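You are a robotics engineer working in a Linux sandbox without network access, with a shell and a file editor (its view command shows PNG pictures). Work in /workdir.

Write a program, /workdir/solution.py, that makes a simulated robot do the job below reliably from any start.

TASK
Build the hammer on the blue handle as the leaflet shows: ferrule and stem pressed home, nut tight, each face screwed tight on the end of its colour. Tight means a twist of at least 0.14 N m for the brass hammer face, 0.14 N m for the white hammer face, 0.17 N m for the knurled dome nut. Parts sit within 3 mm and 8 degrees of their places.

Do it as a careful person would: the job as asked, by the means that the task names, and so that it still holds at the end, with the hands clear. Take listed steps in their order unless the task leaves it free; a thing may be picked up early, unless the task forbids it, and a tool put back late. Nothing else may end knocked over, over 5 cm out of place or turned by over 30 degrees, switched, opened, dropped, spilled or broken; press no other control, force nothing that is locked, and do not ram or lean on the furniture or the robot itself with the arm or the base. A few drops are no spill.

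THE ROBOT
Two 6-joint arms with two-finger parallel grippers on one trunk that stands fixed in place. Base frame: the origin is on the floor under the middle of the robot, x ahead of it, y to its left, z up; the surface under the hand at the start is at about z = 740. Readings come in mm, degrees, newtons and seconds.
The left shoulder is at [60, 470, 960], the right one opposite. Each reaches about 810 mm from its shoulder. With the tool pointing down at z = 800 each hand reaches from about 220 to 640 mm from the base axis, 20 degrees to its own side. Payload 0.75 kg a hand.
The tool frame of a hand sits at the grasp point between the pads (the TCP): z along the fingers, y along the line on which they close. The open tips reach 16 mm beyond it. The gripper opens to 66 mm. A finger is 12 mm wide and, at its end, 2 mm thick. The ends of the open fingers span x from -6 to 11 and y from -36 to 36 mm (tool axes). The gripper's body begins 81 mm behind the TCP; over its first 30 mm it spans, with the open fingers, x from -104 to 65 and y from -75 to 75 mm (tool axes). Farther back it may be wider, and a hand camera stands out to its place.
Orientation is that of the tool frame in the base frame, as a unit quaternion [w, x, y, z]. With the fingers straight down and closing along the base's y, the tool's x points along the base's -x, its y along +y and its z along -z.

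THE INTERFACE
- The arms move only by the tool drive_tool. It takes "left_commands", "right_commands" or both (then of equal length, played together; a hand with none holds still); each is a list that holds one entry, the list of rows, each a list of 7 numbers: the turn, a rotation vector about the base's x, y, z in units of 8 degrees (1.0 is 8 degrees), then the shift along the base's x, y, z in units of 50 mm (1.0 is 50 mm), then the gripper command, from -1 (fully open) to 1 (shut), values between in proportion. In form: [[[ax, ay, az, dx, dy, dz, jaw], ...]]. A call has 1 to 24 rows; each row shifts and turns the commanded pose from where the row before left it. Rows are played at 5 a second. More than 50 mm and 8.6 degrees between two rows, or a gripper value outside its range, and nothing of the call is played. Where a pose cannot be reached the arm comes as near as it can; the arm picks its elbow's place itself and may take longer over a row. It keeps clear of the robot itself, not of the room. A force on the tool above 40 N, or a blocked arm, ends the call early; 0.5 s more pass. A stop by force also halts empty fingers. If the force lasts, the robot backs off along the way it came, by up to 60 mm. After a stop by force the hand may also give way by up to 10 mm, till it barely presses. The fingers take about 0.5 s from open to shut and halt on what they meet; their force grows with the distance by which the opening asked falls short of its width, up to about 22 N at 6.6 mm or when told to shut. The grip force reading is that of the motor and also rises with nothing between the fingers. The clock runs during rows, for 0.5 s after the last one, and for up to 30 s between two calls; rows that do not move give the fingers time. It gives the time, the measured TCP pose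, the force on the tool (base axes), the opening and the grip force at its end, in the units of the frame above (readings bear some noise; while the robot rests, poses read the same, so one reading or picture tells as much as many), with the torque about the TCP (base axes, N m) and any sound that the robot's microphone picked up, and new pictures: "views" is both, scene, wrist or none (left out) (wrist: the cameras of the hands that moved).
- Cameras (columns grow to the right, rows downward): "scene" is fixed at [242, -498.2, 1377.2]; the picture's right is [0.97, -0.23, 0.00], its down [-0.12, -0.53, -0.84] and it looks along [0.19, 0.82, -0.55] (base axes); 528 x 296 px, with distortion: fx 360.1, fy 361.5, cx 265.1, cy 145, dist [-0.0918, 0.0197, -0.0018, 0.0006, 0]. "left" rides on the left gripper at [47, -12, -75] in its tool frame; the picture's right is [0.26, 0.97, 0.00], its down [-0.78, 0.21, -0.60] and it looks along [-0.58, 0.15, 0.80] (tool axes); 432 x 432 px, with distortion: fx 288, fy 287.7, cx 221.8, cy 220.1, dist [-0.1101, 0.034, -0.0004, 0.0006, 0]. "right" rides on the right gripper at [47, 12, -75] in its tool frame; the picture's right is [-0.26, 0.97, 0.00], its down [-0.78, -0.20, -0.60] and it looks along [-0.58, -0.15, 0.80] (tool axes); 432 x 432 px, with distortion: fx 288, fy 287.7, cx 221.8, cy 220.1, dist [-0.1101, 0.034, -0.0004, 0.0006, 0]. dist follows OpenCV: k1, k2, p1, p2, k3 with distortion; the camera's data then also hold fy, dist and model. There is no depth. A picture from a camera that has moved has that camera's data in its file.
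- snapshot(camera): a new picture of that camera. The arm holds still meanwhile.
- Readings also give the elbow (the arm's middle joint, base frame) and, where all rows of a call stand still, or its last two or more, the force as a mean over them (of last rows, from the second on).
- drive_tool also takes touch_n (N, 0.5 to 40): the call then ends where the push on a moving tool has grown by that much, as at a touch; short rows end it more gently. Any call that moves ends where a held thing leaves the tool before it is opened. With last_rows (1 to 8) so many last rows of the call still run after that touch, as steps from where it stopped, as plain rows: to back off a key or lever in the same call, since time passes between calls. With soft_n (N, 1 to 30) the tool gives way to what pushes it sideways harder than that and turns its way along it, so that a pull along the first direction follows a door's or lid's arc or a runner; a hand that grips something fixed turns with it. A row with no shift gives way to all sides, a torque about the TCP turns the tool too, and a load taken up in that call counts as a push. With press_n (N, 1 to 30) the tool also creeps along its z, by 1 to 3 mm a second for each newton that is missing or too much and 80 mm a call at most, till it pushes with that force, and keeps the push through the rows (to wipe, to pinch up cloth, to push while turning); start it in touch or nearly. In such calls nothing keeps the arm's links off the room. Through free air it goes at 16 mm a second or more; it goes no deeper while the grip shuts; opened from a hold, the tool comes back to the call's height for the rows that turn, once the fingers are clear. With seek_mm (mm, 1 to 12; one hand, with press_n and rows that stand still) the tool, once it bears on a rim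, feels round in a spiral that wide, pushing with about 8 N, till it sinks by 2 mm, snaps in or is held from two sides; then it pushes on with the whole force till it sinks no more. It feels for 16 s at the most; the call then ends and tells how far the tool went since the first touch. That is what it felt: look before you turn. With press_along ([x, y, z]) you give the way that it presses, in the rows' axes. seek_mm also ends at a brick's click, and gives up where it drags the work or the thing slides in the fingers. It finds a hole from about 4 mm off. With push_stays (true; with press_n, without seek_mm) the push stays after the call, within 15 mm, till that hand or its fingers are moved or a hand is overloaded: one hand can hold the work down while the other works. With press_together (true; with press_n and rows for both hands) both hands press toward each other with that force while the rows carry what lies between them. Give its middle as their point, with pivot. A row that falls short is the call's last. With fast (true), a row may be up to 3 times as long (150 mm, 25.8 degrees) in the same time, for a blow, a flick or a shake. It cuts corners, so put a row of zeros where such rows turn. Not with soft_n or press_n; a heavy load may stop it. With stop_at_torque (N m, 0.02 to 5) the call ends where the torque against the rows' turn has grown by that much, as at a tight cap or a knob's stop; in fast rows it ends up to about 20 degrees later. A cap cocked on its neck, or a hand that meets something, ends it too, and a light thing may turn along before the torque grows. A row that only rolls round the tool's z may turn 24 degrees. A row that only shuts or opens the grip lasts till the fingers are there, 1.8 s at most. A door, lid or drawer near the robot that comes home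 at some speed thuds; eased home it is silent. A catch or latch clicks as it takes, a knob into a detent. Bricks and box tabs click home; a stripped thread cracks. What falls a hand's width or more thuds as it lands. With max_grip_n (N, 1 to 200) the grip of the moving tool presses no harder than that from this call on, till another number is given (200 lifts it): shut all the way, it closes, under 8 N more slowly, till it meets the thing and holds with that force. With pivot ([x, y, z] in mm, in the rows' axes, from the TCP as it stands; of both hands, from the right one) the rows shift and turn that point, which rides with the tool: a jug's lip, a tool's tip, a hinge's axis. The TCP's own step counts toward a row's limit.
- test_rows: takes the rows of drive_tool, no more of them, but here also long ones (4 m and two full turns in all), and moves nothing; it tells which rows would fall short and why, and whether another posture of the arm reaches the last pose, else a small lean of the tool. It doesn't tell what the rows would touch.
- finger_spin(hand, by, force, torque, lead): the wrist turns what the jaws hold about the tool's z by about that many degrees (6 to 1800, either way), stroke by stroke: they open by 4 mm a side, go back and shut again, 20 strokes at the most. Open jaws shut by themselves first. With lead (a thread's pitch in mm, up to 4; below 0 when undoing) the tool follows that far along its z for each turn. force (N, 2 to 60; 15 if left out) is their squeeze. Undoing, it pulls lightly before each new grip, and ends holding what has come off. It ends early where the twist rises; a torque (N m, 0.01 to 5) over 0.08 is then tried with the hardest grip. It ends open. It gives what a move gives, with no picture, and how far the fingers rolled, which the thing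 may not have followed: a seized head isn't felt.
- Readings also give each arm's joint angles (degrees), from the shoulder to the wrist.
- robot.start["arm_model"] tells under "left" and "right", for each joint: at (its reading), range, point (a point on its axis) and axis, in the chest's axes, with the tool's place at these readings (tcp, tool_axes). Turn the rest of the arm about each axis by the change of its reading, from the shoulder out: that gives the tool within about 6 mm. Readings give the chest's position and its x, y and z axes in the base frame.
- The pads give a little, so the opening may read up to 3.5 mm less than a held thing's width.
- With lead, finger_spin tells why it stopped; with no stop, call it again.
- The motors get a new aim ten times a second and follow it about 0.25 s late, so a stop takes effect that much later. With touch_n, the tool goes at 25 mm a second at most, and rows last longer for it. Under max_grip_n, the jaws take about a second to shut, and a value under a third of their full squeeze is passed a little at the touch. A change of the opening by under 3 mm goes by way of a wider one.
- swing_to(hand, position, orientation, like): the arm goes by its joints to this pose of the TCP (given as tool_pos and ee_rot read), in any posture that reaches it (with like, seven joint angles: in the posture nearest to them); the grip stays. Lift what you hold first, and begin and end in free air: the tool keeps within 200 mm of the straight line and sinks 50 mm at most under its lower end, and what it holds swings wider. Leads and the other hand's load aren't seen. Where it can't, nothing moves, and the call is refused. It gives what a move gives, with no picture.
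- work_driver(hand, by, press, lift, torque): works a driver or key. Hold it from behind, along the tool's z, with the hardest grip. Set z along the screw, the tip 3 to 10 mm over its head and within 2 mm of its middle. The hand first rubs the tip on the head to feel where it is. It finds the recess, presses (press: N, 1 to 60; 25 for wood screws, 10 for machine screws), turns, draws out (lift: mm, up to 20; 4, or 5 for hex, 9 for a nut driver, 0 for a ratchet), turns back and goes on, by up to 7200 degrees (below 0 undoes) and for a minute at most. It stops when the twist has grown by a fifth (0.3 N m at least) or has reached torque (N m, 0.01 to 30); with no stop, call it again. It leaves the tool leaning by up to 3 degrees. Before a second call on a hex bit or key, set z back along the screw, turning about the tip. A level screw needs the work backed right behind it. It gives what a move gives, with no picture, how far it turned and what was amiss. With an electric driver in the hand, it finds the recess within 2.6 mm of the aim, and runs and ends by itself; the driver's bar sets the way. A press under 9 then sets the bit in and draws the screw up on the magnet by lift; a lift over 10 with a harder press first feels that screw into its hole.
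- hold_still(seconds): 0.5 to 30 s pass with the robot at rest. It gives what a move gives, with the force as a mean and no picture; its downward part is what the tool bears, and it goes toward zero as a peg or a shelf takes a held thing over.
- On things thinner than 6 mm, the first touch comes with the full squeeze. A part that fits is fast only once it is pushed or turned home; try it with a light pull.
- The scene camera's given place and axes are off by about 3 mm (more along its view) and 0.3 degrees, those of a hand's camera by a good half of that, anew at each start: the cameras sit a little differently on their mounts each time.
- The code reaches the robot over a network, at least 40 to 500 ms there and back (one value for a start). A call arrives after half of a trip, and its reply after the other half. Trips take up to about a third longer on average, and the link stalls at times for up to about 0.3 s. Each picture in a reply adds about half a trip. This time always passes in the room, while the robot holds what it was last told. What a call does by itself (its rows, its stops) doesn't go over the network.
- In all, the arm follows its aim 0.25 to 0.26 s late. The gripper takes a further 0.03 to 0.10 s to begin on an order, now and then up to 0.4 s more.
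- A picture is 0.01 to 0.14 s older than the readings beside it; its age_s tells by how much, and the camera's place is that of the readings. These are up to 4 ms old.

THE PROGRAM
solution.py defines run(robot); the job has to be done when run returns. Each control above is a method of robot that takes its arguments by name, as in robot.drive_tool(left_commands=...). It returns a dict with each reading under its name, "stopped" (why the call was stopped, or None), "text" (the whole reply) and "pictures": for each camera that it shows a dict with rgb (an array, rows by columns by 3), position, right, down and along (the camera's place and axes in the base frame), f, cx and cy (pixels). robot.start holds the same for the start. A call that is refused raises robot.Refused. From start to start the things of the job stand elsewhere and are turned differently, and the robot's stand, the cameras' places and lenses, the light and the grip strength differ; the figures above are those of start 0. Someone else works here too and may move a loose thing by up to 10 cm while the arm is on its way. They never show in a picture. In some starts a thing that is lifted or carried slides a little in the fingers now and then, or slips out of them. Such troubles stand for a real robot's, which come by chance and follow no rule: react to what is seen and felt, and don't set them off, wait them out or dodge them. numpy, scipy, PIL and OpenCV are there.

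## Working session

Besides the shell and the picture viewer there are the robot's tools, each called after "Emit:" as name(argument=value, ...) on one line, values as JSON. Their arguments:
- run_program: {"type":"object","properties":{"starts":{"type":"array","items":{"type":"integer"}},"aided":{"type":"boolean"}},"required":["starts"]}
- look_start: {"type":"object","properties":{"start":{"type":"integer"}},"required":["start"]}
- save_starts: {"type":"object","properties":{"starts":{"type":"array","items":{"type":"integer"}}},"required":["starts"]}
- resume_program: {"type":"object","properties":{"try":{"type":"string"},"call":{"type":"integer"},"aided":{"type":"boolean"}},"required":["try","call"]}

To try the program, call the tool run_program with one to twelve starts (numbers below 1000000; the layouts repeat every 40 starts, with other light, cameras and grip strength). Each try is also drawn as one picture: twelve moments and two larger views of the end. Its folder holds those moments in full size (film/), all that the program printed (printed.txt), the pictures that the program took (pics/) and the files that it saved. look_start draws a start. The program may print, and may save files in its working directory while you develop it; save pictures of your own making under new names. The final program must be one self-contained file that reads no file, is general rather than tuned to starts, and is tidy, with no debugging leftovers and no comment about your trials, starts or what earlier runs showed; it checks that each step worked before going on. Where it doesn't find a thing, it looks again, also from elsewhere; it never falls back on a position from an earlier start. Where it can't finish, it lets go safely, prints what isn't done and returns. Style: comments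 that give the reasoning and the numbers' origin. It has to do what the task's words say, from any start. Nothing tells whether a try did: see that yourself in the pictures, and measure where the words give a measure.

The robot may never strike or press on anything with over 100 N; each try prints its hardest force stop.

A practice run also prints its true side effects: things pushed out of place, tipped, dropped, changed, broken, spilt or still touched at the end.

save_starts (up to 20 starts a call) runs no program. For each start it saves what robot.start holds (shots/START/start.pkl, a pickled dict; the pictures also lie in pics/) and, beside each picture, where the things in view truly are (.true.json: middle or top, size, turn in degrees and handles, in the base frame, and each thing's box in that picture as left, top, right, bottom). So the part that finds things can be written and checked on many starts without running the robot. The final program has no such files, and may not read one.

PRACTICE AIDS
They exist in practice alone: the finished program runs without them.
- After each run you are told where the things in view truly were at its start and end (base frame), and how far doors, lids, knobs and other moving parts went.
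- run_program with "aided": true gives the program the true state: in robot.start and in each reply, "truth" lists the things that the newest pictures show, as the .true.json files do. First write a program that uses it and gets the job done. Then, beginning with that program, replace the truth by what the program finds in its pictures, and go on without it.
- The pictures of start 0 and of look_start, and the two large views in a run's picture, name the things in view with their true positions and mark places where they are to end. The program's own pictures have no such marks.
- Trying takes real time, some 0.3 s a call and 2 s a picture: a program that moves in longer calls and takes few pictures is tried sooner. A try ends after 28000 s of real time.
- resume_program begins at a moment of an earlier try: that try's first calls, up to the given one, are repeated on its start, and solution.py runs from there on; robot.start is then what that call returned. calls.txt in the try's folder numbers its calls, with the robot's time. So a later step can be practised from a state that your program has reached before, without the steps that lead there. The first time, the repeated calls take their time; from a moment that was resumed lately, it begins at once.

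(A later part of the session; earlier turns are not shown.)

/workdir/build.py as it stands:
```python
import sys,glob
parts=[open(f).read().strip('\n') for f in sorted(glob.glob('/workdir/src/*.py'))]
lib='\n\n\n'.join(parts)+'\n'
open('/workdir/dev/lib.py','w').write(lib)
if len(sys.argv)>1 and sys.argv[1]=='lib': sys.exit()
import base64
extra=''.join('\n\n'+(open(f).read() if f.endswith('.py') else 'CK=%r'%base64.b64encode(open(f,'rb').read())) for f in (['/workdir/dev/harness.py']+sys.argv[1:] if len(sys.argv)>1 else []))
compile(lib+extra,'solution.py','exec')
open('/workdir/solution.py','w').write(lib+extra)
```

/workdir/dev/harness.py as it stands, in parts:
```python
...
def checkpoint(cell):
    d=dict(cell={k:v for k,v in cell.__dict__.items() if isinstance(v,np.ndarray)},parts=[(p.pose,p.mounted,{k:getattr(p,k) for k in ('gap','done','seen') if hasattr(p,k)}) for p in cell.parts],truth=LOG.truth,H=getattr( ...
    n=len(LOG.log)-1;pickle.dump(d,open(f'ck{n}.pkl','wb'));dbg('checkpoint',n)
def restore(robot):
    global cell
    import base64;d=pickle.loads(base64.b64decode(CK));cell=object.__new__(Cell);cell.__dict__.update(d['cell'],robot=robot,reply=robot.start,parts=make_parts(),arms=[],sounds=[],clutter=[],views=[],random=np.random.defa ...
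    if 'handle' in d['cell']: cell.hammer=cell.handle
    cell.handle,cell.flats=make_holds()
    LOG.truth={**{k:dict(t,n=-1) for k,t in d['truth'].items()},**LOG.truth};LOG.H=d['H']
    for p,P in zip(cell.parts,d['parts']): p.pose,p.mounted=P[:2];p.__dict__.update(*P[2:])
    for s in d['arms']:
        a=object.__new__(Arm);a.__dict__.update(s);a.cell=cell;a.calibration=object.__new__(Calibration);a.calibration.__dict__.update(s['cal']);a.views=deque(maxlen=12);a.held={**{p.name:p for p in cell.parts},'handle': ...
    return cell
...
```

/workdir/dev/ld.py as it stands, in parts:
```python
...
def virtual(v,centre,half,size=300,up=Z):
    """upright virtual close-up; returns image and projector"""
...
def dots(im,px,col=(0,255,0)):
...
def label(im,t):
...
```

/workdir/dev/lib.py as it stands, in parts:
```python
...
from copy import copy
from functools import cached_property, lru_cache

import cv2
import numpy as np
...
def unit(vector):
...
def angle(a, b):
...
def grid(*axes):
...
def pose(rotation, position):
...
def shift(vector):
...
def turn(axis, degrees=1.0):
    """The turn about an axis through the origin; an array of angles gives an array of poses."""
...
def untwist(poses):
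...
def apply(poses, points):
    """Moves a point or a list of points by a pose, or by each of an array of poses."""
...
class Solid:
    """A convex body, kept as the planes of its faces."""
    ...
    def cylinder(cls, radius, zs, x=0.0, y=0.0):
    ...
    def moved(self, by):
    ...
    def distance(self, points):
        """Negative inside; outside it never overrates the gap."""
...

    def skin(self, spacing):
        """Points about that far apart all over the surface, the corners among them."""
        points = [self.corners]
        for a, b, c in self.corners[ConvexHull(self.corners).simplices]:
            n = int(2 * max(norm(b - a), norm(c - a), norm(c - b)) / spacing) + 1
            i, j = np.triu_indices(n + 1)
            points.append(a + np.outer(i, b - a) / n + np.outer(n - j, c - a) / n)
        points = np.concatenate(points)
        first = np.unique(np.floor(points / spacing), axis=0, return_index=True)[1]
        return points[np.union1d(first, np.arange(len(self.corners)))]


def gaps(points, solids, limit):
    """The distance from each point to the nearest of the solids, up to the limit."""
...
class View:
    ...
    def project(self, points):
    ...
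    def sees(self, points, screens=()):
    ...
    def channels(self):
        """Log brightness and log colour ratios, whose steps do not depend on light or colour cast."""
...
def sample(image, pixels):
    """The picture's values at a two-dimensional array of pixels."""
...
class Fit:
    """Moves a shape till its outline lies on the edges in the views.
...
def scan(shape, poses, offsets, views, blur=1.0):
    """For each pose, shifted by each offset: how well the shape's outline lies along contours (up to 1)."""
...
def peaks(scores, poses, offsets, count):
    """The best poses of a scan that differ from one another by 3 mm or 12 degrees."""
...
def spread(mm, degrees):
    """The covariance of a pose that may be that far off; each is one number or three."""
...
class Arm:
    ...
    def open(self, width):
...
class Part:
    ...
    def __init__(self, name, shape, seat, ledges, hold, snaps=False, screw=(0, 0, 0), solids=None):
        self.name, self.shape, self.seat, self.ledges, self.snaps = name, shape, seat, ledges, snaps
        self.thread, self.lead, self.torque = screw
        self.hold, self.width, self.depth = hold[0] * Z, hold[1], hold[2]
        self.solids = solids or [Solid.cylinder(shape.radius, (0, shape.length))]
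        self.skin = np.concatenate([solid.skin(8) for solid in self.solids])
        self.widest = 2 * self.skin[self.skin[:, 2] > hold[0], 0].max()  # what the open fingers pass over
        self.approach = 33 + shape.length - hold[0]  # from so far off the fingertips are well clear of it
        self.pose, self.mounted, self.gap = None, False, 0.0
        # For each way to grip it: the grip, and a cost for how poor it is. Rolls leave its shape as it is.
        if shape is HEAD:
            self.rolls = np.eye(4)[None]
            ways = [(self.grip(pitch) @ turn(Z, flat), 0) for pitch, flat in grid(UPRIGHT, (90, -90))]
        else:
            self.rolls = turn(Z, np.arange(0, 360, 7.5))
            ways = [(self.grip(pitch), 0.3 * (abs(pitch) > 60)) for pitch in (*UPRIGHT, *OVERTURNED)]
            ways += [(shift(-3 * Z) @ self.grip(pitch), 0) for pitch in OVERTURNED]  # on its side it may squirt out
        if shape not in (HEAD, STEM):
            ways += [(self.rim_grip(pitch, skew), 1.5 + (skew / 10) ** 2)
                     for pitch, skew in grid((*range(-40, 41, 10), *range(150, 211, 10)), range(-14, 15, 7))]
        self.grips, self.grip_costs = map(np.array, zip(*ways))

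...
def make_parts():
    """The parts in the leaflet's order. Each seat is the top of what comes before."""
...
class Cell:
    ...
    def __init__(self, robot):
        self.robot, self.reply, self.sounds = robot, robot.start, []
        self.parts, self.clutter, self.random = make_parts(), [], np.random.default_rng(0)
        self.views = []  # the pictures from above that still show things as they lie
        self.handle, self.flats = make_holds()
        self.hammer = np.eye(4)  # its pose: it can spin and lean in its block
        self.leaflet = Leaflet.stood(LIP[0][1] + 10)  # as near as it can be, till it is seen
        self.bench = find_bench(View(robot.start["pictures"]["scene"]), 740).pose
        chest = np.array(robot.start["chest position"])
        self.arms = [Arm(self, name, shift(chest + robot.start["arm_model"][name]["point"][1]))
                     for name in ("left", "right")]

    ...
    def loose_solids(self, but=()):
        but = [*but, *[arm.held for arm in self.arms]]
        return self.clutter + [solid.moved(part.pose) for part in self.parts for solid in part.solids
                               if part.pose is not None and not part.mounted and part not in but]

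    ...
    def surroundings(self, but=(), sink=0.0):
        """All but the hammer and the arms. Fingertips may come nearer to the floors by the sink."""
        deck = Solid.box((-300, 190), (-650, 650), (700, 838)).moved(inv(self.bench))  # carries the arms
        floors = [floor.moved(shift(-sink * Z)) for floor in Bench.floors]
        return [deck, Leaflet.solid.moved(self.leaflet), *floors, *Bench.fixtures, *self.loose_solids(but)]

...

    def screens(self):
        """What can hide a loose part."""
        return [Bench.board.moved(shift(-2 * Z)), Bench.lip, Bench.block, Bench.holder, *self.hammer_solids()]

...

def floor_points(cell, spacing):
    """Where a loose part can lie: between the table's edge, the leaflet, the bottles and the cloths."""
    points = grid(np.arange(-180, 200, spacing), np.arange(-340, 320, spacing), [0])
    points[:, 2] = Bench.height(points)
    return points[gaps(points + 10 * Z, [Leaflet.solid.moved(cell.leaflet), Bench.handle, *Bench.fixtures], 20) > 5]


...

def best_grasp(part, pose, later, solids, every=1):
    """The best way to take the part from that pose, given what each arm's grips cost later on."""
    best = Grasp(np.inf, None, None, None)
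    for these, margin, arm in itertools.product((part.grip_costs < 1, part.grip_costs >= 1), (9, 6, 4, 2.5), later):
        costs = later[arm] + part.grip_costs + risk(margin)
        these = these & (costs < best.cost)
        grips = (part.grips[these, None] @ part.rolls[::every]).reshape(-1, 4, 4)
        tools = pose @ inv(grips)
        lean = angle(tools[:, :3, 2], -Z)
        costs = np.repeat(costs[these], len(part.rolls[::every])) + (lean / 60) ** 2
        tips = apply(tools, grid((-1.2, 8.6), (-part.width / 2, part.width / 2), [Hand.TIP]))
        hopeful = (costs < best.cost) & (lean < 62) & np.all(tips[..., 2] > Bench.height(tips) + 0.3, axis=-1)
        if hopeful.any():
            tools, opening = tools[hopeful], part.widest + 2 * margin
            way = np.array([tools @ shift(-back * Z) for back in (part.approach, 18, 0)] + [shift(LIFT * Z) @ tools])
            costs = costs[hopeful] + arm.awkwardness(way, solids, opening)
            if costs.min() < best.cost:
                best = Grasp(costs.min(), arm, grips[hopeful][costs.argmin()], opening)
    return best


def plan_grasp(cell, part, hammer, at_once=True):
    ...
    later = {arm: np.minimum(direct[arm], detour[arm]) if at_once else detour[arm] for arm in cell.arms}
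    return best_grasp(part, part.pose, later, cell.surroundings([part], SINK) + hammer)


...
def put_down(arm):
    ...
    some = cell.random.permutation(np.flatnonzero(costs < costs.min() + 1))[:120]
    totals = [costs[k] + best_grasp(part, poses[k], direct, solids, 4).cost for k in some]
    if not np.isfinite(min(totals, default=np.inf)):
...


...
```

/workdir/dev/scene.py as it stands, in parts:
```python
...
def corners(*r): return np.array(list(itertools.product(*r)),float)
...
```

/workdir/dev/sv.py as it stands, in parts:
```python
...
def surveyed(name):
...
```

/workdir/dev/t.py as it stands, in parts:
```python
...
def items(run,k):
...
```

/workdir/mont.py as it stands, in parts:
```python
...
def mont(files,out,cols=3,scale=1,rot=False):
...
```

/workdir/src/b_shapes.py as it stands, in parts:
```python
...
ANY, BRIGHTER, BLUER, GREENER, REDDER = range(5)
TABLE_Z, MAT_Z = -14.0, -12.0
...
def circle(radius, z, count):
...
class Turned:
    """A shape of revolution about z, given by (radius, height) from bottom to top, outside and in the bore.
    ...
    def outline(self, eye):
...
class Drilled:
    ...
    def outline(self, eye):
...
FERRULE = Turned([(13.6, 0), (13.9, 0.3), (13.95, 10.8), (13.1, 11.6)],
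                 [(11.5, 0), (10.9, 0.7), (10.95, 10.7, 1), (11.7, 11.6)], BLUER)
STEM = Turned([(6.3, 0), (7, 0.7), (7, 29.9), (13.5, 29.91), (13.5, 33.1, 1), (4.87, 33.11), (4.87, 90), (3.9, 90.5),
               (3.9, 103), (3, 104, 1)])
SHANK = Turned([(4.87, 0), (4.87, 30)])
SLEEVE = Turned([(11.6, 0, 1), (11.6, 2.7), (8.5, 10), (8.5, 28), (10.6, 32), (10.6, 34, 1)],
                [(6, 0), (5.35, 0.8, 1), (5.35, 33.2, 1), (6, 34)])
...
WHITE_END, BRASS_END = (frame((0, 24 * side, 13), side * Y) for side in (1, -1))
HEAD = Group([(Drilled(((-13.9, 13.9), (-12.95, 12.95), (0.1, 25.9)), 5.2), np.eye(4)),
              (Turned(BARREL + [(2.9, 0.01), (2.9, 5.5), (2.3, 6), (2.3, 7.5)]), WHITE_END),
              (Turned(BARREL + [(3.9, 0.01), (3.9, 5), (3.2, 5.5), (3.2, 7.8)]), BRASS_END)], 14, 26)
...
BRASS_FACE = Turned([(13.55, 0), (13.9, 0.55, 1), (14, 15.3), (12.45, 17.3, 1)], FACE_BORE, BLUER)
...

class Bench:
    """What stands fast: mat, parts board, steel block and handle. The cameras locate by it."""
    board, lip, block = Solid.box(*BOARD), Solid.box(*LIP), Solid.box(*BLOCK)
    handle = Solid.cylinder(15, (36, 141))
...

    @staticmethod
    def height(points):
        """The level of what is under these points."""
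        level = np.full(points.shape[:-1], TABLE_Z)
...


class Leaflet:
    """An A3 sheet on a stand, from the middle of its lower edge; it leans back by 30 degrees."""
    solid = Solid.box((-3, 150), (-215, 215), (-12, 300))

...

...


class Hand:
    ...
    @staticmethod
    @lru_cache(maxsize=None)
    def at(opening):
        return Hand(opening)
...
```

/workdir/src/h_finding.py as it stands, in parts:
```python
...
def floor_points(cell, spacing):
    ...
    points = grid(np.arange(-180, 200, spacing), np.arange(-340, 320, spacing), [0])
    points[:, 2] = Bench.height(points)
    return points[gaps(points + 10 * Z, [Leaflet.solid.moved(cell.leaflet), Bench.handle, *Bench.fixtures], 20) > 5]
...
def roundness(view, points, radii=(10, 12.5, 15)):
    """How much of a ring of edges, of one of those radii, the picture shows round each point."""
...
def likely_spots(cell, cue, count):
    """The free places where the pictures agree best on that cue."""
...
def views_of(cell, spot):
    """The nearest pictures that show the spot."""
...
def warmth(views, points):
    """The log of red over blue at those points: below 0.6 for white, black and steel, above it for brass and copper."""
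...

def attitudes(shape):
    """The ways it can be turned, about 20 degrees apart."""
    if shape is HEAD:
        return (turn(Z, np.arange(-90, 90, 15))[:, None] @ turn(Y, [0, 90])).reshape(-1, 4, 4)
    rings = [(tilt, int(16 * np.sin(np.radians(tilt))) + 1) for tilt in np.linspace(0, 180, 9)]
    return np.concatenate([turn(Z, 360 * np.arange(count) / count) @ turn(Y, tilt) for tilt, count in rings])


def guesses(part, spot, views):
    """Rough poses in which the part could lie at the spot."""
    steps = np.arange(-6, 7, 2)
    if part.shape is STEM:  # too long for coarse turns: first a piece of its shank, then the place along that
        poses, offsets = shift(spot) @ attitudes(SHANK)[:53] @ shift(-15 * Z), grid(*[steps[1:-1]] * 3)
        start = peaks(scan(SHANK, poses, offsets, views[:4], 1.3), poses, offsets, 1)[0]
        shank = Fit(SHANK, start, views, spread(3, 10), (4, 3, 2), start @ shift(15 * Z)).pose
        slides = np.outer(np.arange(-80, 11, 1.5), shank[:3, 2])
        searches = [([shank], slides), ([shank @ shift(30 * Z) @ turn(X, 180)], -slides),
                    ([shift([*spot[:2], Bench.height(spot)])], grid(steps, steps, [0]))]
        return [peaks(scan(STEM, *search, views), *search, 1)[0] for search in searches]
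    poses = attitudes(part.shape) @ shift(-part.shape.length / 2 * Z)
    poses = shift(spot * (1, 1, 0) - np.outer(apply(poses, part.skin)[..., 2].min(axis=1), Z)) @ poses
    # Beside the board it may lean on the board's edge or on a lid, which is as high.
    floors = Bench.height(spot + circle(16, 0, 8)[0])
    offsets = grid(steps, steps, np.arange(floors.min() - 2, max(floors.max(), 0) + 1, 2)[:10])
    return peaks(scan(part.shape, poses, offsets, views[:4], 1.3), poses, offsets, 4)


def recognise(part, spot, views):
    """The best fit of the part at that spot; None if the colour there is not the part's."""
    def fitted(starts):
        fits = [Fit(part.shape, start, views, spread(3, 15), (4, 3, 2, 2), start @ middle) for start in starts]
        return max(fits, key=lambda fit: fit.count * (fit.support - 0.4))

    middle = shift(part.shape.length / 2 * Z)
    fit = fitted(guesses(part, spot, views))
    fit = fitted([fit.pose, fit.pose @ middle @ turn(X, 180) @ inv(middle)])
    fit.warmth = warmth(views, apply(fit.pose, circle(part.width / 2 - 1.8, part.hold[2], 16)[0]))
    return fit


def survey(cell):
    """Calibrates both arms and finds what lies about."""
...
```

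```bash
cd /workdir && python3 - <<'E'
from dev.ed import sub
import re
s=open('src/b_shapes.py').read()
a=s.index('\n    @staticmethod\n    def height(points):');b=s.index('\n\nclass Leaflet')
open('src/b_shapes.py','w').write(s[:a]+s[b:])
sub('b','''

class Bench:''','''LID = Turned([(26, 0), (26, 14, 1)], channel=BLUER)  # two tin lids lie among the parts


class Bench:''')
sub('g','''self.parts, self.clutter, self.random = make_parts(), [], np.random.default_rng(0)''','''self.parts, self.lids, self.random = make_parts(), [], np.random.default_rng(0)''')
sub('g','''        return self.clutter + [solid.moved(part.pose) for part in self.parts for solid in part.solids
                               if part.pose is not None and not part.mounted and part not in but]''','''        return [solid.moved(part.pose) for part in self.parts for solid in part.solids
                if part.pose is not None and not part.mounted and part not in but]''')
sub('g','for floor in Bench.floors]','for floor in Bench.floors + self.lids]')
sub('g','''    def screens(self):''','''    def height(self, points):
        """The level of what is under these points."""
        level = np.full(points.shape[:-1], TABLE_Z)
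        for solid in Bench.floors + self.lids + [Bench.lip, Bench.block, Bench.holder]:
            top = solid.corners[:, 2].max()
            level = np.where(solid.distance(points * (1, 1, 0) + (top - 0.1) * Z) < 0, np.maximum(level, top), level)
        return level

    def screens(self):''')
sub('i','def best_grasp(part, pose,','def best_grasp(cell, part, pose,')
sub('i','return best_grasp(part,','return best_grasp(cell, part,')
sub('i','+ best_grasp(part,','+ best_grasp(cell, part,')
sub('i','Bench.height(tips)','cell.height(tips)')
sub('h','Bench.height(points)','cell.height(points)')
s=open('src/h_finding.py').read()
a=s.index('def attitudes(shape):');b=s.index('def survey(cell):')
new='''def attitudes(shape):
    """The ways it can be turned, about 20 degrees apart, in one group for each tilt."""
    if shape is HEAD:
        return [turn(Z, np.arange(-90, 90, 15)) @ turn(Y, tilt) for tilt in (0, 90)]
    counts = {tilt: int(16 * np.sin(np.radians(tilt))) + 1 for tilt in np.linspace(0, 180, 9)}
    return [turn(Z, 360 * np.arange(count) / count) @ turn(Y, tilt) for tilt, count in counts.items()]


def guesses(cell, part, spot, views):
    """Rough poses in which the part could lie at the spot."""
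    def best(shape, poses, offsets):
        return peaks(scan(shape, poses, offsets, views[:5], 1.2), poses, offsets, 1)[0]

    steps = np.arange(-6, 7, 2)
    if part.shape is STEM:  # too long for coarse turns: first a piece of its shank, then the place along that
        shank = best(SHANK, shift(spot) @ np.concatenate(attitudes(SHANK)[:5]) @ shift(-15 * Z), grid(*[steps[1:-1]] * 3))
        shank = Fit(SHANK, shank, views, spread(3, 10), (4, 3, 2), shank @ shift(15 * Z)).pose
        slides = np.outer(np.arange(-80, 11, 1.5), shank[:3, 2])
        return [best(STEM, [shank], slides), best(STEM, [shank @ shift(30 * Z) @ turn(X, 180)], -slides),
                best(STEM, [shift([*spot[:2], cell.height(spot)])], grid(steps, steps, [0]))]
    floors = cell.height(spot + circle(16, 0, 12)[0])  # at a step it may rest on either level or between them
    offsets = spot * (1, 1, 0) + grid(steps, steps, np.arange(floors.min(), min(floors.max(), spot[2]) + 1, 2))
    groups = [poses @ shift(-part.middle) for poses in attitudes(part.shape)]
    return [best(part.shape, shift(-np.outer(apply(poses, part.skin)[..., 2].min(axis=1), Z)) @ poses, offsets)
            for poses in groups]


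def unrest(cell, part, at):
    """By how many mm the part in that pose is sunk into something, or would have to tip till it bears on something."""
    points = apply(at, np.concatenate([solid.skin(2.5) for solid in part.solids]))
    room = gaps(points, cell.surroundings([part]), 6)
    sides = (points - apply(at, part.middle)) @ circle(1, 0, 8)[0].T > -3
    return max(-room.min(), *[room[side].min() for side in sides.T])


def bore_evidence(part, at, views):
    """From -1 to 1: whether the end with the thread shows a dark hole and the other end shows none."""
    votes = [0]
    for view, (height, sign) in itertools.product(views, ((0, 1), (part.shape.length, -1))):
        if sign * unit(apply(inv(at), view.eye))[2] < -0.25:
            rings = view.project(apply(at, np.r_[circle(1.5, height, 12)[0], circle(7.5, height, 12)[0]]))
            hole, rim = np.median(sample(view.channels[BRIGHTER], rings.reshape(2, 12, 2)), axis=(1, 2))
            votes.append(sign * np.clip((rim - hole) / 0.2 - 1, -1, 1))
    return np.mean(votes)


def recognise(cell, part, spot, views):
    """How well the part explains what is at the spot (0.6 to 1 if it is that part), and its pose there."""
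    def judged(start):
        fit = Fit(part.shape, start, views, spread(2, 12), (4, 3, 2, 2), start @ shift(part.middle))
        score = fit.support - 0.05 * max(unrest(cell, part, fit.pose) - 1.5, 0)
        if part.torque:
            score += 0.1 * bore_evidence(part, fit.pose, views) - 0.05
        if part.shape is HEAD:
            white, brass = (warmth(views, apply(fit.pose @ end, circle(11, -2, 16)[0])) for end in (WHITE_END, BRASS_END))
            score -= 0.2 * (white > brass)
        tint = warmth(views, apply(fit.pose, circle(part.width / 2 - 1.8, part.hold[2], 16)[0])) - 0.6
        return score - max((-tint if part.shape in (FERRULE, SLEEVE, BRASS_FACE) else tint) - 0.05, 0), fit.pose

    best = max(map(judged, guesses(cell, part, spot, views)), key=itemgetter(0))
    return max(best, judged(best[1] @ shift(2 * part.middle) @ turn(X, 180)), key=itemgetter(0))


def find_parts(cell):
    """Looks through the pictures for the parts whose places are unknown. Sure matches are taken first."""
    def accept(least):
        for score, at, part in sorted(matches, key=itemgetter(0), reverse=True):
            if score > least and part.pose is None and gaps(apply(at, part.middle), cell.loose_solids(), 10) > 4:
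                # Ferrule and head are the same either way up.
                overturned = part.shape in (FERRULE, HEAD) and at[2, 2] < 0
                part.pose = at @ shift(2 * part.middle) @ turn(Y, 180) if overturned else at
                part.score = score

    matches = cell.matches = []
    for cue, parts in ((roundness, cell.parts), (glint, [part for part in cell.parts if part.shape is STEM])):
        for spot in likely_spots(cell, cue, 16):
            views = views_of(cell, spot)
            matches += [(*recognise(cell, part, spot, views), part) for part in parts if part.pose is None and views[1:]]
            accept(0.76)
    accept(0.6)


def find_lids(cell):
    for spot in list(likely_spots(cell, lambda view, points: roundness(view, points, [LID.radius]), 5)):
        views = views_of(cell, spot)
        fit = Fit(LID, shift([*spot[:2], TABLE_Z]), views, spread((4, 4, 0.5), 0.5), (6, 4, 2))
        cell.lidlog.append(round(fit.support,2))
        if fit.support > 0.55:
            cell.lids.append(Solid.cylinder(LID.radius + 0.5, (TABLE_Z, TABLE_Z + LID.length), *fit.pose[:2, 3]))


'''
open('src/h_finding.py','w').write(s[:a]+new+s[b:])
sub('a','from functools import cached_property, lru_cache\n','from functools import cached_property, lru_cache\nfrom operator import itemgetter\n')
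sub('a','''    def skin(self, spacing):''','''    @lru_cache(maxsize=None)
    def skin(self, spacing):''')
sub('f','''        self.solids = solids or''','''        self.middle = shape.length / 2 * Z
        self.solids = solids or''')
sub('dev/harness.py','clutter=[]','lids=[Solid(c) for c in d.get("lids",[])]')
sub('dev/harness.py','truth=LOG.truth,H=','lids=[s.corners for s in cell.lids],truth=LOG.truth,H=')
E
python3 build.py lib; cat > /tmp/t6.py <<'E'
from dev.sv import *
import time,sys
def job(name):
    c,t=surveyed(name);t0=time.time();out=[];c.lidlog=[]
    find_lids(c);find_parts(c)
    for p in c.parts:
        false=max([s for s,at,q in c.matches if q is p and norm(apply(at,p.middle)-t[p.name]['c'])>12],default=0)
        if p.pose is None: out.append(p.name[:3]+' NONE %d'%(100*max([s for s,at,q in c.matches if q is p])));continue
        tilt=angle(p.pose[:3,2],Z);tilt=180-tilt if p.name=='white face' else tilt;T=t[p.name]['tilt']
        if p.name=='head': tilt,T=untwist(p.pose)[5],0
        if p.name=='ferrule': T=min(T,180-T)
        e=norm(apply(p.pose,p.middle)-t[p.name]['c'])
        out.append('%s %d(%d)'%(p.name[:3],100*p.score,100*false)+(' E%.1f T%d/%d'%(e,tilt,T) if e>2.2 or abs(tilt-T)>5 else ''))
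    print(name[9:],' '.join(out),'lids',sorted(map(float,c.lidlog))[::-1][:3],'%.0fs'%(time.time()-t0),flush=True)
if __name__=='__main__':
    import multiprocessing as mp;cv2.setNumThreads(1)
    mp.Pool(2).map(job,[n for n in NEW+OLD if not sys.argv[1:] or n[9:] in sys.argv[1:]],1)
E
OMP_NUM_THREADS=1 OPENBLAS_NUM_THREADS=1 timeout 570 python3 /tmp/t6.py 18 1 10 15 16 28 36 24 19 27
```

```text
18 fer 77(50) ste NONE 52 sle 88(44) hea 88(39) nut 87(60) bra 89(-20) whi 87(0) lids [0.66, 0.65, 0.39] 44s
1 fer 76(57) ste 86(41) sle 67(56) E4.7 T15/0 hea 86(32) nut 84(57) bra 89(30) whi 91(0) lids [0.72, 0.71, 0.43] 45s
15 fer 80(4) ste 83(34) sle 88(43) hea 86(32) nut 89(58) bra NONE 64 whi 91(0) lids [0.75, 0.67, 0.3] 45s
10 fer 71(50) ste 63(53) E2.5 T0/0 sle 70(46) hea 84(38) nut 84(43) E0.7 T5/0 bra 78(0) whi 85(55) lids [0.67, 0.54, 0.53] 72s
28 fer 78(54) ste 84(37) sle 88(54) hea 84(26) nut 68(60) bra 85(2) whi 92(0) lids [0.68, 0.58, 0.37] 49s
16 fer 75(60) ste 75(50) sle 62(41) E4.0 T13/0 hea 87(31) nut 77(60) bra 86(13) whi 84(0) lids [0.69, 0.64, 0.37] 77s
36 fer NONE 47 ste 69(42) sle 85(47) hea 84(22) nut 62(69) bra 76(2) whi 93(0) lids [0.65, 0.58, 0.21] 68s
24 fer NONE 57 ste 83(35) sle NONE 53 hea 80(34) nut NONE 57 bra NONE 45 whi 87(0) lids [0.66, 0.6, 0.37] 73s
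19 fer 80(51) ste 79(45) sle 88(50) hea 84(40) nut 77(72) E1.4 T5/0 bra 82(9) whi 93(0) lids [0.87, 0.87, 0.8] 30s
27 fer 68(62) ste 82(44) sle 86(62) hea 83(35) nut 84(70) E1.2 T10/0 bra 77(60) whi 77(77) E17.3 T126/90 lids [0.86, 0.76, 0.39] 36s
```

```bash
cd /workdir && cat > /tmp/t7.py <<'E'
from dev.sv import *
import sys
for a in sys.argv[1:]:
    s,k=a.split(':');name=[n for n in NEW+OLD if n[9:]==s][0]
    c,t=surveyed(name);c.lidlog=[];find_lids(c);p=c.parts[int(k)];C=t[p.name]['c']
    spots=list(likely_spots(c,glint if a=='18:1' else roundness,16));print(a,p.name,C,t[p.name]['tilt'])
    for i,s in enumerate(spots):
      if norm((s-C)[:2])<(40 if k=='1' else 22):
        vs=views_of(c,s);print(' spot',i,s,len(vs));out=[]
        for g in guesses(c,p,s,vs):
            f=Fit(p.shape,g,vs,spread(2,12),(4,3,2,2),g@shift(p.middle))
            out.append('t%d e%.0f s%d u%.1f b%.1f'%(angle(f.pose[:3,2],Z),norm(apply(f.pose,p.middle)-C),100*f.support,unrest(c,p,f.pose),bore_evidence(p,f.pose,vs)))
        print('   ',' | '.join(out))
E
python3 /tmp/t7.py 1:2 24:0 24:5 15:5 36:0 27:6 18:1
```

```text
1:2 sleeve [-52.  78.  17.] 0
 spot 1 [-51.  77.  33.] 6
    t4 e7 s44 u1.3 b0.3 | t15 e5 s67 u0.7 b-0.9 | t39 e11 s58 u1.0 b-0.9 | t66 e8 s37 u3.8 b0.8 | t94 e11 s34 u1.7 b-0.5 | t112 e9 s32 u2.3 b-0.8 | t140 e10 s55 u2.8 b0.9 | t163 e4 s57 u3.4 b0.9 | t177 e7 s42 u0.9 b-0.7
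24:0 ferrule [ 90. -50.   6.] 0
 spot 4 [ 90. -49.   7.] 6
    t22 e4 s58 u5.2 b0.6 | t13 e3 s58 u2.1 b0.8 | t31 e6 s45 u1.3 b0.7 | t65 e2 s38 u5.2 b-0.5 | t89 e7 s41 u3.0 b-0.7 | t120 e10 s40 u1.1 b-0.4 | t142 e9 s44 u2.2 b-0.3 | t150 e9 s45 u3.1 b-0.4 | t158 e4 s60 u5.2 b-0.6
24:5 brass face [ 55. 119.   9.] 0
 spot 2 [ 57. 119.  12.] 6
    t16 e3 s27 u2.5 b0.9 | t7 e3 s46 u2.5 b0.8 | t36 e3 s42 u3.3 b0.8 | t66 e4 s35 u3.8 b-0.1 | t84 e2 s43 u4.9 b-0.2 | t106 e6 s41 u1.9 b-0.8 | t127 e5 s37 u3.2 b-0.9 | t140 e5 s35 u1.8 b-0.9 | t154 e3 s29 u4.4 b-0.9
15:5 brass face [  20. -267.    0.] 90
 spot 5 [  21. -268.    3.] 6
    t17 e3 s40 u1.3 b0.9 | t26 e2 s49 u1.4 b0.9 | t41 e2 s31 u0.4 b0.6 | t61 e6 s33 u1.2 b0.3 | t77 e3 s39 u1.3 b0.7 | t117 e6 s33 u1.3 b-0.2 | t135 e3 s33 u0.5 b-0.5 | t159 e3 s40 u1.7 b-0.9 | t173 e3 s35 u2.2 b-0.9
36:0 ferrule [ -3. 127.   6.] 0
 spot 2 [ -3. 128.   7.] 6
    t21 e6 s36 u2.9 b-0.2 | t14 e5 s41 u1.1 b0.7 | t26 e7 s37 u3.3 b0.7 | t73 e13 s27 u1.4 b-0.0 | t95 e8 s34 u3.1 b-0.8 | t109 e7 s32 u3.6 b-0.3 | t145 e10 s36 u3.9 b0.2 | t151 e7 s38 u2.7 b0.3 | t158 e6 s37 u2.9 b0.2
27:6 white face [-123. -262.    0.] 90
 spot 5 [-123. -268.    3.] 2
    t22 e13 s59 u5.2 b0.7 | t15 e6 s68 u1.3 b0.7 | t49 e6 s62 u0.6 b0.7 | t68 e5 s60 u1.2 b-0.1 | t86 e4 s79 u3.3 b-0.3 | t113 e6 s68 u2.0 b0.0 | t129 e3 s71 u2.7 b-0.0 | t170 e5 s68 u1.0 b-0.7 | t178 e12 s70 u2.8 b-0.7
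 spot 7 [-120. -247.   21.] 2
    t9 e11 s81 u3.3 b-0.2 | t11 e12 s77 u1.0 b0.4 | t53 e17 s77 u1.2 b0.5 | t60 e16 s73 u1.9 b0.5 | t80 e15 s79 u3.7 b0.4 | t123 e15 s72 u2.6 b-0.6 | t134 e15 s76 u1.7 b-0.6 | t170 e13 s70 u1.0 b0.2 | t165 e11 s67 u1.8 b-0.4
18:1 stem [166.   8.  23.] 54
 spot 1 [135.   8.   5.] 6
    t60 e4 s59 u7.5 b-0.4 | t123 e4 s61 u5.4 b0.5 | t0 e40 s38 u0.5 b0.7
 spot 2 [165.   5.  21.] 6
    t82 e4 s56 u25.9 b-0.4 | t98 e2 s58 u26.4 b0.8 | t2 e21 s53 u6.3 b0.8
```

```bash
cd /workdir && python3 - <<'E'
from dev.ed import sub
sub('h','''    offsets = spot * (1, 1, 0) + grid(''','''    offsets = grid(''')
sub('h','''groups = [poses @ shift(-part.middle)''','''groups = [shift(spot * (1, 1, 0)) @ poses @ shift(-part.middle)''')
sub('h','''    points = points[gaps(points, cell.screens() + cell.loose_solids(), 10) > 4]''','''    points = points[gaps(points, cell.screens() + cell.loose_solids() + cell.lids, 10) > 4]''')
sub('h','''        if fit.support > 0.55:''','''        if fit.support > 0.5 and cell.height(fit.pose[:3, 3]) < -5:''')
E
python3 build.py lib;python3 /tmp/t7.py 1:2 24:0 24:5 15:5 36:0 36:4; cat > /tmp/t8.py <<'E'
from dev.sv import *
c,t=surveyed(NEW[0]);p=c.parts[1];ims=[]
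for s in ([135.,8,5],[165.,5,21]):
    s=np.array(s);vs=views_of(c,s);sc,at=recognise(c,p,s,vs)
    for v in vs:
        im,pr=virtual(v,t['stem']['c'],60,240);P=apply(at,STEM.outline(apply(inv(at),v.eye))[0]);ims.append(dots(im,pr(P[v.sees(P)])))
mont(ims,'v/a.png',6,1,0)
E
python3 /tmp/t8.py
```

```text
1:2 sleeve [-52.  78.  17.] 0
 spot 1 [-51.  77.  33.] 6
    t0 e0 s89 u0.5 b-0.9 | t21 e6 s66 u1.4 b-0.9 | t46 e10 s47 u1.1 b-0.9 | t60 e2 s45 u3.6 b0.8 | t85 e10 s45 u4.9 b-0.4 | t111 e3 s46 u2.4 b-0.2 | t133 e11 s51 u2.4 b0.9 | t163 e5 s61 u0.9 b0.9 | t176 e1 s69 u1.5 b0.9
24:0 ferrule [ 90. -50.   6.] 0
 spot 4 [ 90. -49.   7.] 6
    t1 e1 s77 u0.3 b0.8 | t5 e1 s71 u1.2 b0.9 | t38 e0 s59 u5.2 b0.8 | t76 e7 s43 u3.6 b0.8 | t88 e5 s46 u5.2 b0.8 | t105 e6 s43 u3.9 b-0.6 | t143 e0 s55 u5.1 b-0.8 | t173 e1 s67 u2.1 b-0.9 | t178 e1 s74 u0.3 b-0.8
24:5 brass face [ 55. 119.   9.] 0
 spot 2 [ 57. 119.  12.] 6
    t1 e0 s77 u0.2 b0.8 | t1 e0 s76 u0.2 b0.8 | t1 e0 s74 u0.1 b0.8 | t56 e8 s37 u3.9 b0.8 | t87 e3 s40 u4.4 b0.8 | t112 e0 s54 u5.2 b-0.8 | t161 e2 s54 u4.2 b-0.8 | t167 e1 s61 u3.7 b-0.8 | t169 e2 s64 u3.9 b-0.8
15:5 brass face [  20. -267.    0.] 90
 spot 5 [  21. -268.    3.] 6
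    t12 e3 s40 u1.9 b0.9 | t34 e2 s53 u1.1 b0.9 | t35 e2 s52 u1.5 b0.9 | t63 e1 s41 u1.3 b0.9 | t89 e1 s72 u0.1 b0.5 | t110 e1 s39 u1.6 b-0.8 | t143 e2 s48 u1.5 b-0.9 | t153 e2 s48 u1.6 b-0.9 | t159 e3 s41 u1.4 b-0.9
36:0 ferrule [ -3. 127.   6.] 0
 spot 2 [ -3. 128.   7.] 6
    t3 e2 s58 u2.7 b0.9 | t11 e2 s55 u1.7 b0.7 | t43 e4 s47 u4.8 b0.1 | t60 e2 s48 u5.2 b0.4 | t90 e8 s37 u2.6 b0.7 | t108 e5 s42 u4.9 b0.3 | t145 e7 s48 u1.4 b0.1 | t162 e7 s49 u3.8 b-0.2 | t174 e3 s56 u3.5 b-0.9
36:4 nut [-148.  -59.    2.] 34
 spot 4 [-147.  -58.    0.] 6
    t11 e1 s51 u2.9 b0.9 | t30 e2 s60 u1.8 b0.9 | t34 e3 s61 u1.7 b0.9 | t67 e3 s53 u1.0 b0.7 | t90 e3 s53 u1.3 b0.4 | t112 e3 s52 u1.0 b-0.8 | t141 e3 s56 u1.7 b-0.9 | t153 e4 s58 u1.5 b-0.9 | t169 e6 s54 u1.0 b-0.9
```

View /workdir/v/a.png

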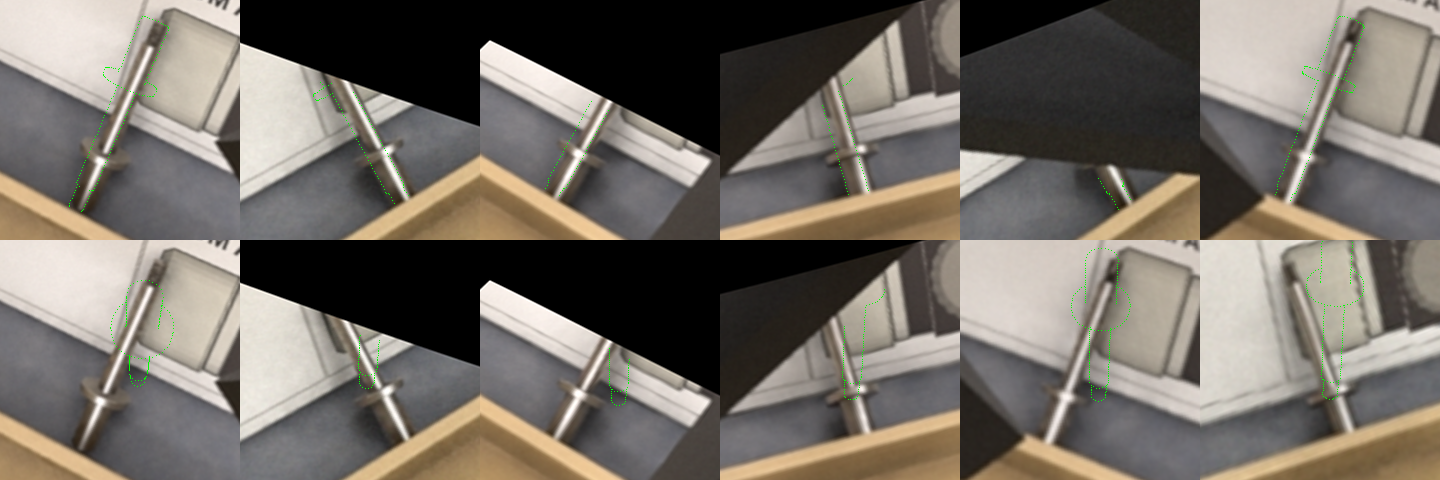

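```bash
cd /workdir && python3 - <<'E'
from dev.ed import sub
sub('h','''    def best(shape, poses, offsets):
        return peaks(scan(shape, poses, offsets, views[:5], 1.2), poses, offsets, 1)[0]

    steps = np.arange(-6, 7, 2)
''','''    steps, best = np.arange(-6, 7, 2), partial(best_of_scan, views)
''')
sub('h','''def guesses(''','''def best_of_scan(views, shape, poses, offsets):
    return peaks(scan(shape, poses, offsets, views[:5], 1.2), poses, offsets, 1)[0]


def guesses(''')
sub('a','cached_property, lru_cache','cached_property, lru_cache, partial')
sub('h','''    return max(best, judged(best[1] @ shift(2 * part.middle) @ turn(X, 180)), key=itemgetter(0))
''','''    # A fit can catch on the edges of a highlight, so a fair one is searched round, either way up.
    nods, offsets = turn(grid((-5, 0, 5), (-5, 0, 5), [0])), grid(*[np.linspace(-4, 4, 7)] * 3)
    for flips in [turn(X, [0, 180])] * 2:
        if 0.2 < best[0] < SURE:
            around = best[1] @ shift(part.middle) @ nods @ flips[:, None] @ shift(-part.middle)
            best = max(best, *[judged(best_of_scan(views, part.shape, poses, offsets)) for poses in around], key=itemgetter(0))
    return best
''')
sub('h','accept(0.76)','accept(SURE)')
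sub('h','''def floor_points(''','''SURE, FAIR = 0.76, 0.6  # scores of a match: wrong parts stay below 0.7, and mostly below 0.6


def floor_points(''')
E
python3 build.py lib; OMP_NUM_THREADS=1 OPENBLAS_NUM_THREADS=1 timeout 578 python3 /tmp/t6.py 18 1 10 15 16 28 36 24 8 29
```

```text
1 fer 76(58) ste 86(41) sle 89(10) hea 86(38) nut 85(60) bra 90(40) whi 91(0) lids [0.72, 0.71, 0.43] 48s
18 fer 77(61) ste 60(57) sle 88(52) hea 88(37) nut 87(57) bra 89(-20) whi 87(0) lids [0.66, 0.65, 0.39] 78s
8 fer 85(49) ste 82(41) sle 86(51) hea 87(39) nut 89(0) bra 85(26) whi 91(47) lids [0.64, 0.64, 0.4] 46s
15 fer 79(14) ste 83(34) sle 88(43) hea 86(30) nut 89(58) bra 72(65) whi 90(0) lids [0.75, 0.67, 0.3] 63s
10 fer 71(50) ste 66(66) E92.5 T171/0 sle 70(56) hea 83(35) nut 84(43) bra 78(0) whi 86(55) lids [0.67, 0.54, 0.53] 121s
16 fer 75(61) ste 77(40) sle 86(44) hea 87(30) nut 77(66) bra 86(13) whi 84(0) lids [0.69, 0.64, 0.37] 82s
28 fer 78(51) ste 84(41) sle 88(56) hea 84(19) nut 70(59) E2.1 T45/35 bra 86(2) whi 92(0) lids [0.68, 0.58, 0.37] 57s
29 fer 81(46) ste 84(40) sle 88(48) hea 88(25) nut 93(53) bra 79(-16) whi 89(0) lids [0.63, 0.53, 0.39] 54s
24 fer 77(59) ste 83(35) sle 67(51) hea 80(22) nut 92(52) bra 80(33) whi 87(0) lids [0.66, 0.6, 0.37] 69s
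36 fer NONE 57 ste 69(47) sle 85(51) hea 84(11) nut 64(68) E2.8 T34/34 bra 75(54) whi 93(0) lids [0.65, 0.58, 0.21] 152s
```

```bash
cd /workdir && grep sight runs/046_start36/dbg.txt | cut -c1-110 | tail -10; cat > /tmp/t8.py <<'E'
from dev.sv import *
ims=[]
for n,k in (('046_start36',0),('046_start36',4),('046_start10',1)):
    c,t=surveyed(n);c.lidlog=[];p=c.parts[k];s=t[p.name]['c'];vs=views_of(c,s);sc,at=recognise(c,p,s,vs)
    for v in vs:
        im,pr=virtual(v,s,60 if k==1 else 25,200);P=apply(at,p.shape.outline(apply(inv(at),v.eye))[0]);ims.append(label(dots(im,pr(P[v.sees(P)])),'%s %d'%(v.arm,v.n)))
mont(ims,'v/a.png',6,1,0)
E
python3 /tmp/t8.py
```

```text
[16]    sight right 16 n 85 sup 0.65 used 1 chg [-0.18 -0.19 -0.31  0.   -0.01  0.04]
[18]    sight right 18 n 106 sup 0.85 used 1 chg [ 0.53 -0.32 -0.16  0.    0.01  0.03]
[20]    sight right 20 n 125 sup 0.91 used 1 chg [ 0.17  0.03  0.25  0.01 -0.04  0.03]
[32]    sight left 23 n 145 sup 0.94 used 1 chg [-11.78   4.26  -1.8    2.6    0.11   1.45]
[32]    sight left 26 n 114 sup 0.91 used 1 chg [ 2.11  1.57 -0.45  0.13  0.53 -0.93]
[32]    sight left 29 n 170 sup 0.93 used 1 chg [ 0.36 -0.14  0.05 -0.09  0.28 -0.23]
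[32]    sight left 32 n 105 sup 0.88 used 1 chg [ 0.77  0.79  0.3  -0.    0.11  0.08]
[34]    sight left 34 n 45 sup 0.91 used 1 chg [-0.51  0.34 -0.28 -0.01 -0.04 -0.01]
[37]    sight left 37 n 42 sup 0.91 used 1 chg [-0.26 -0.02  0.21 -0.01 -0.01  0.01]
[39]    sight left 39 n 73 sup 0.88 used 1 chg [ 0.12 -0.17  0.03 -0.04  0.04 -0.02]
```

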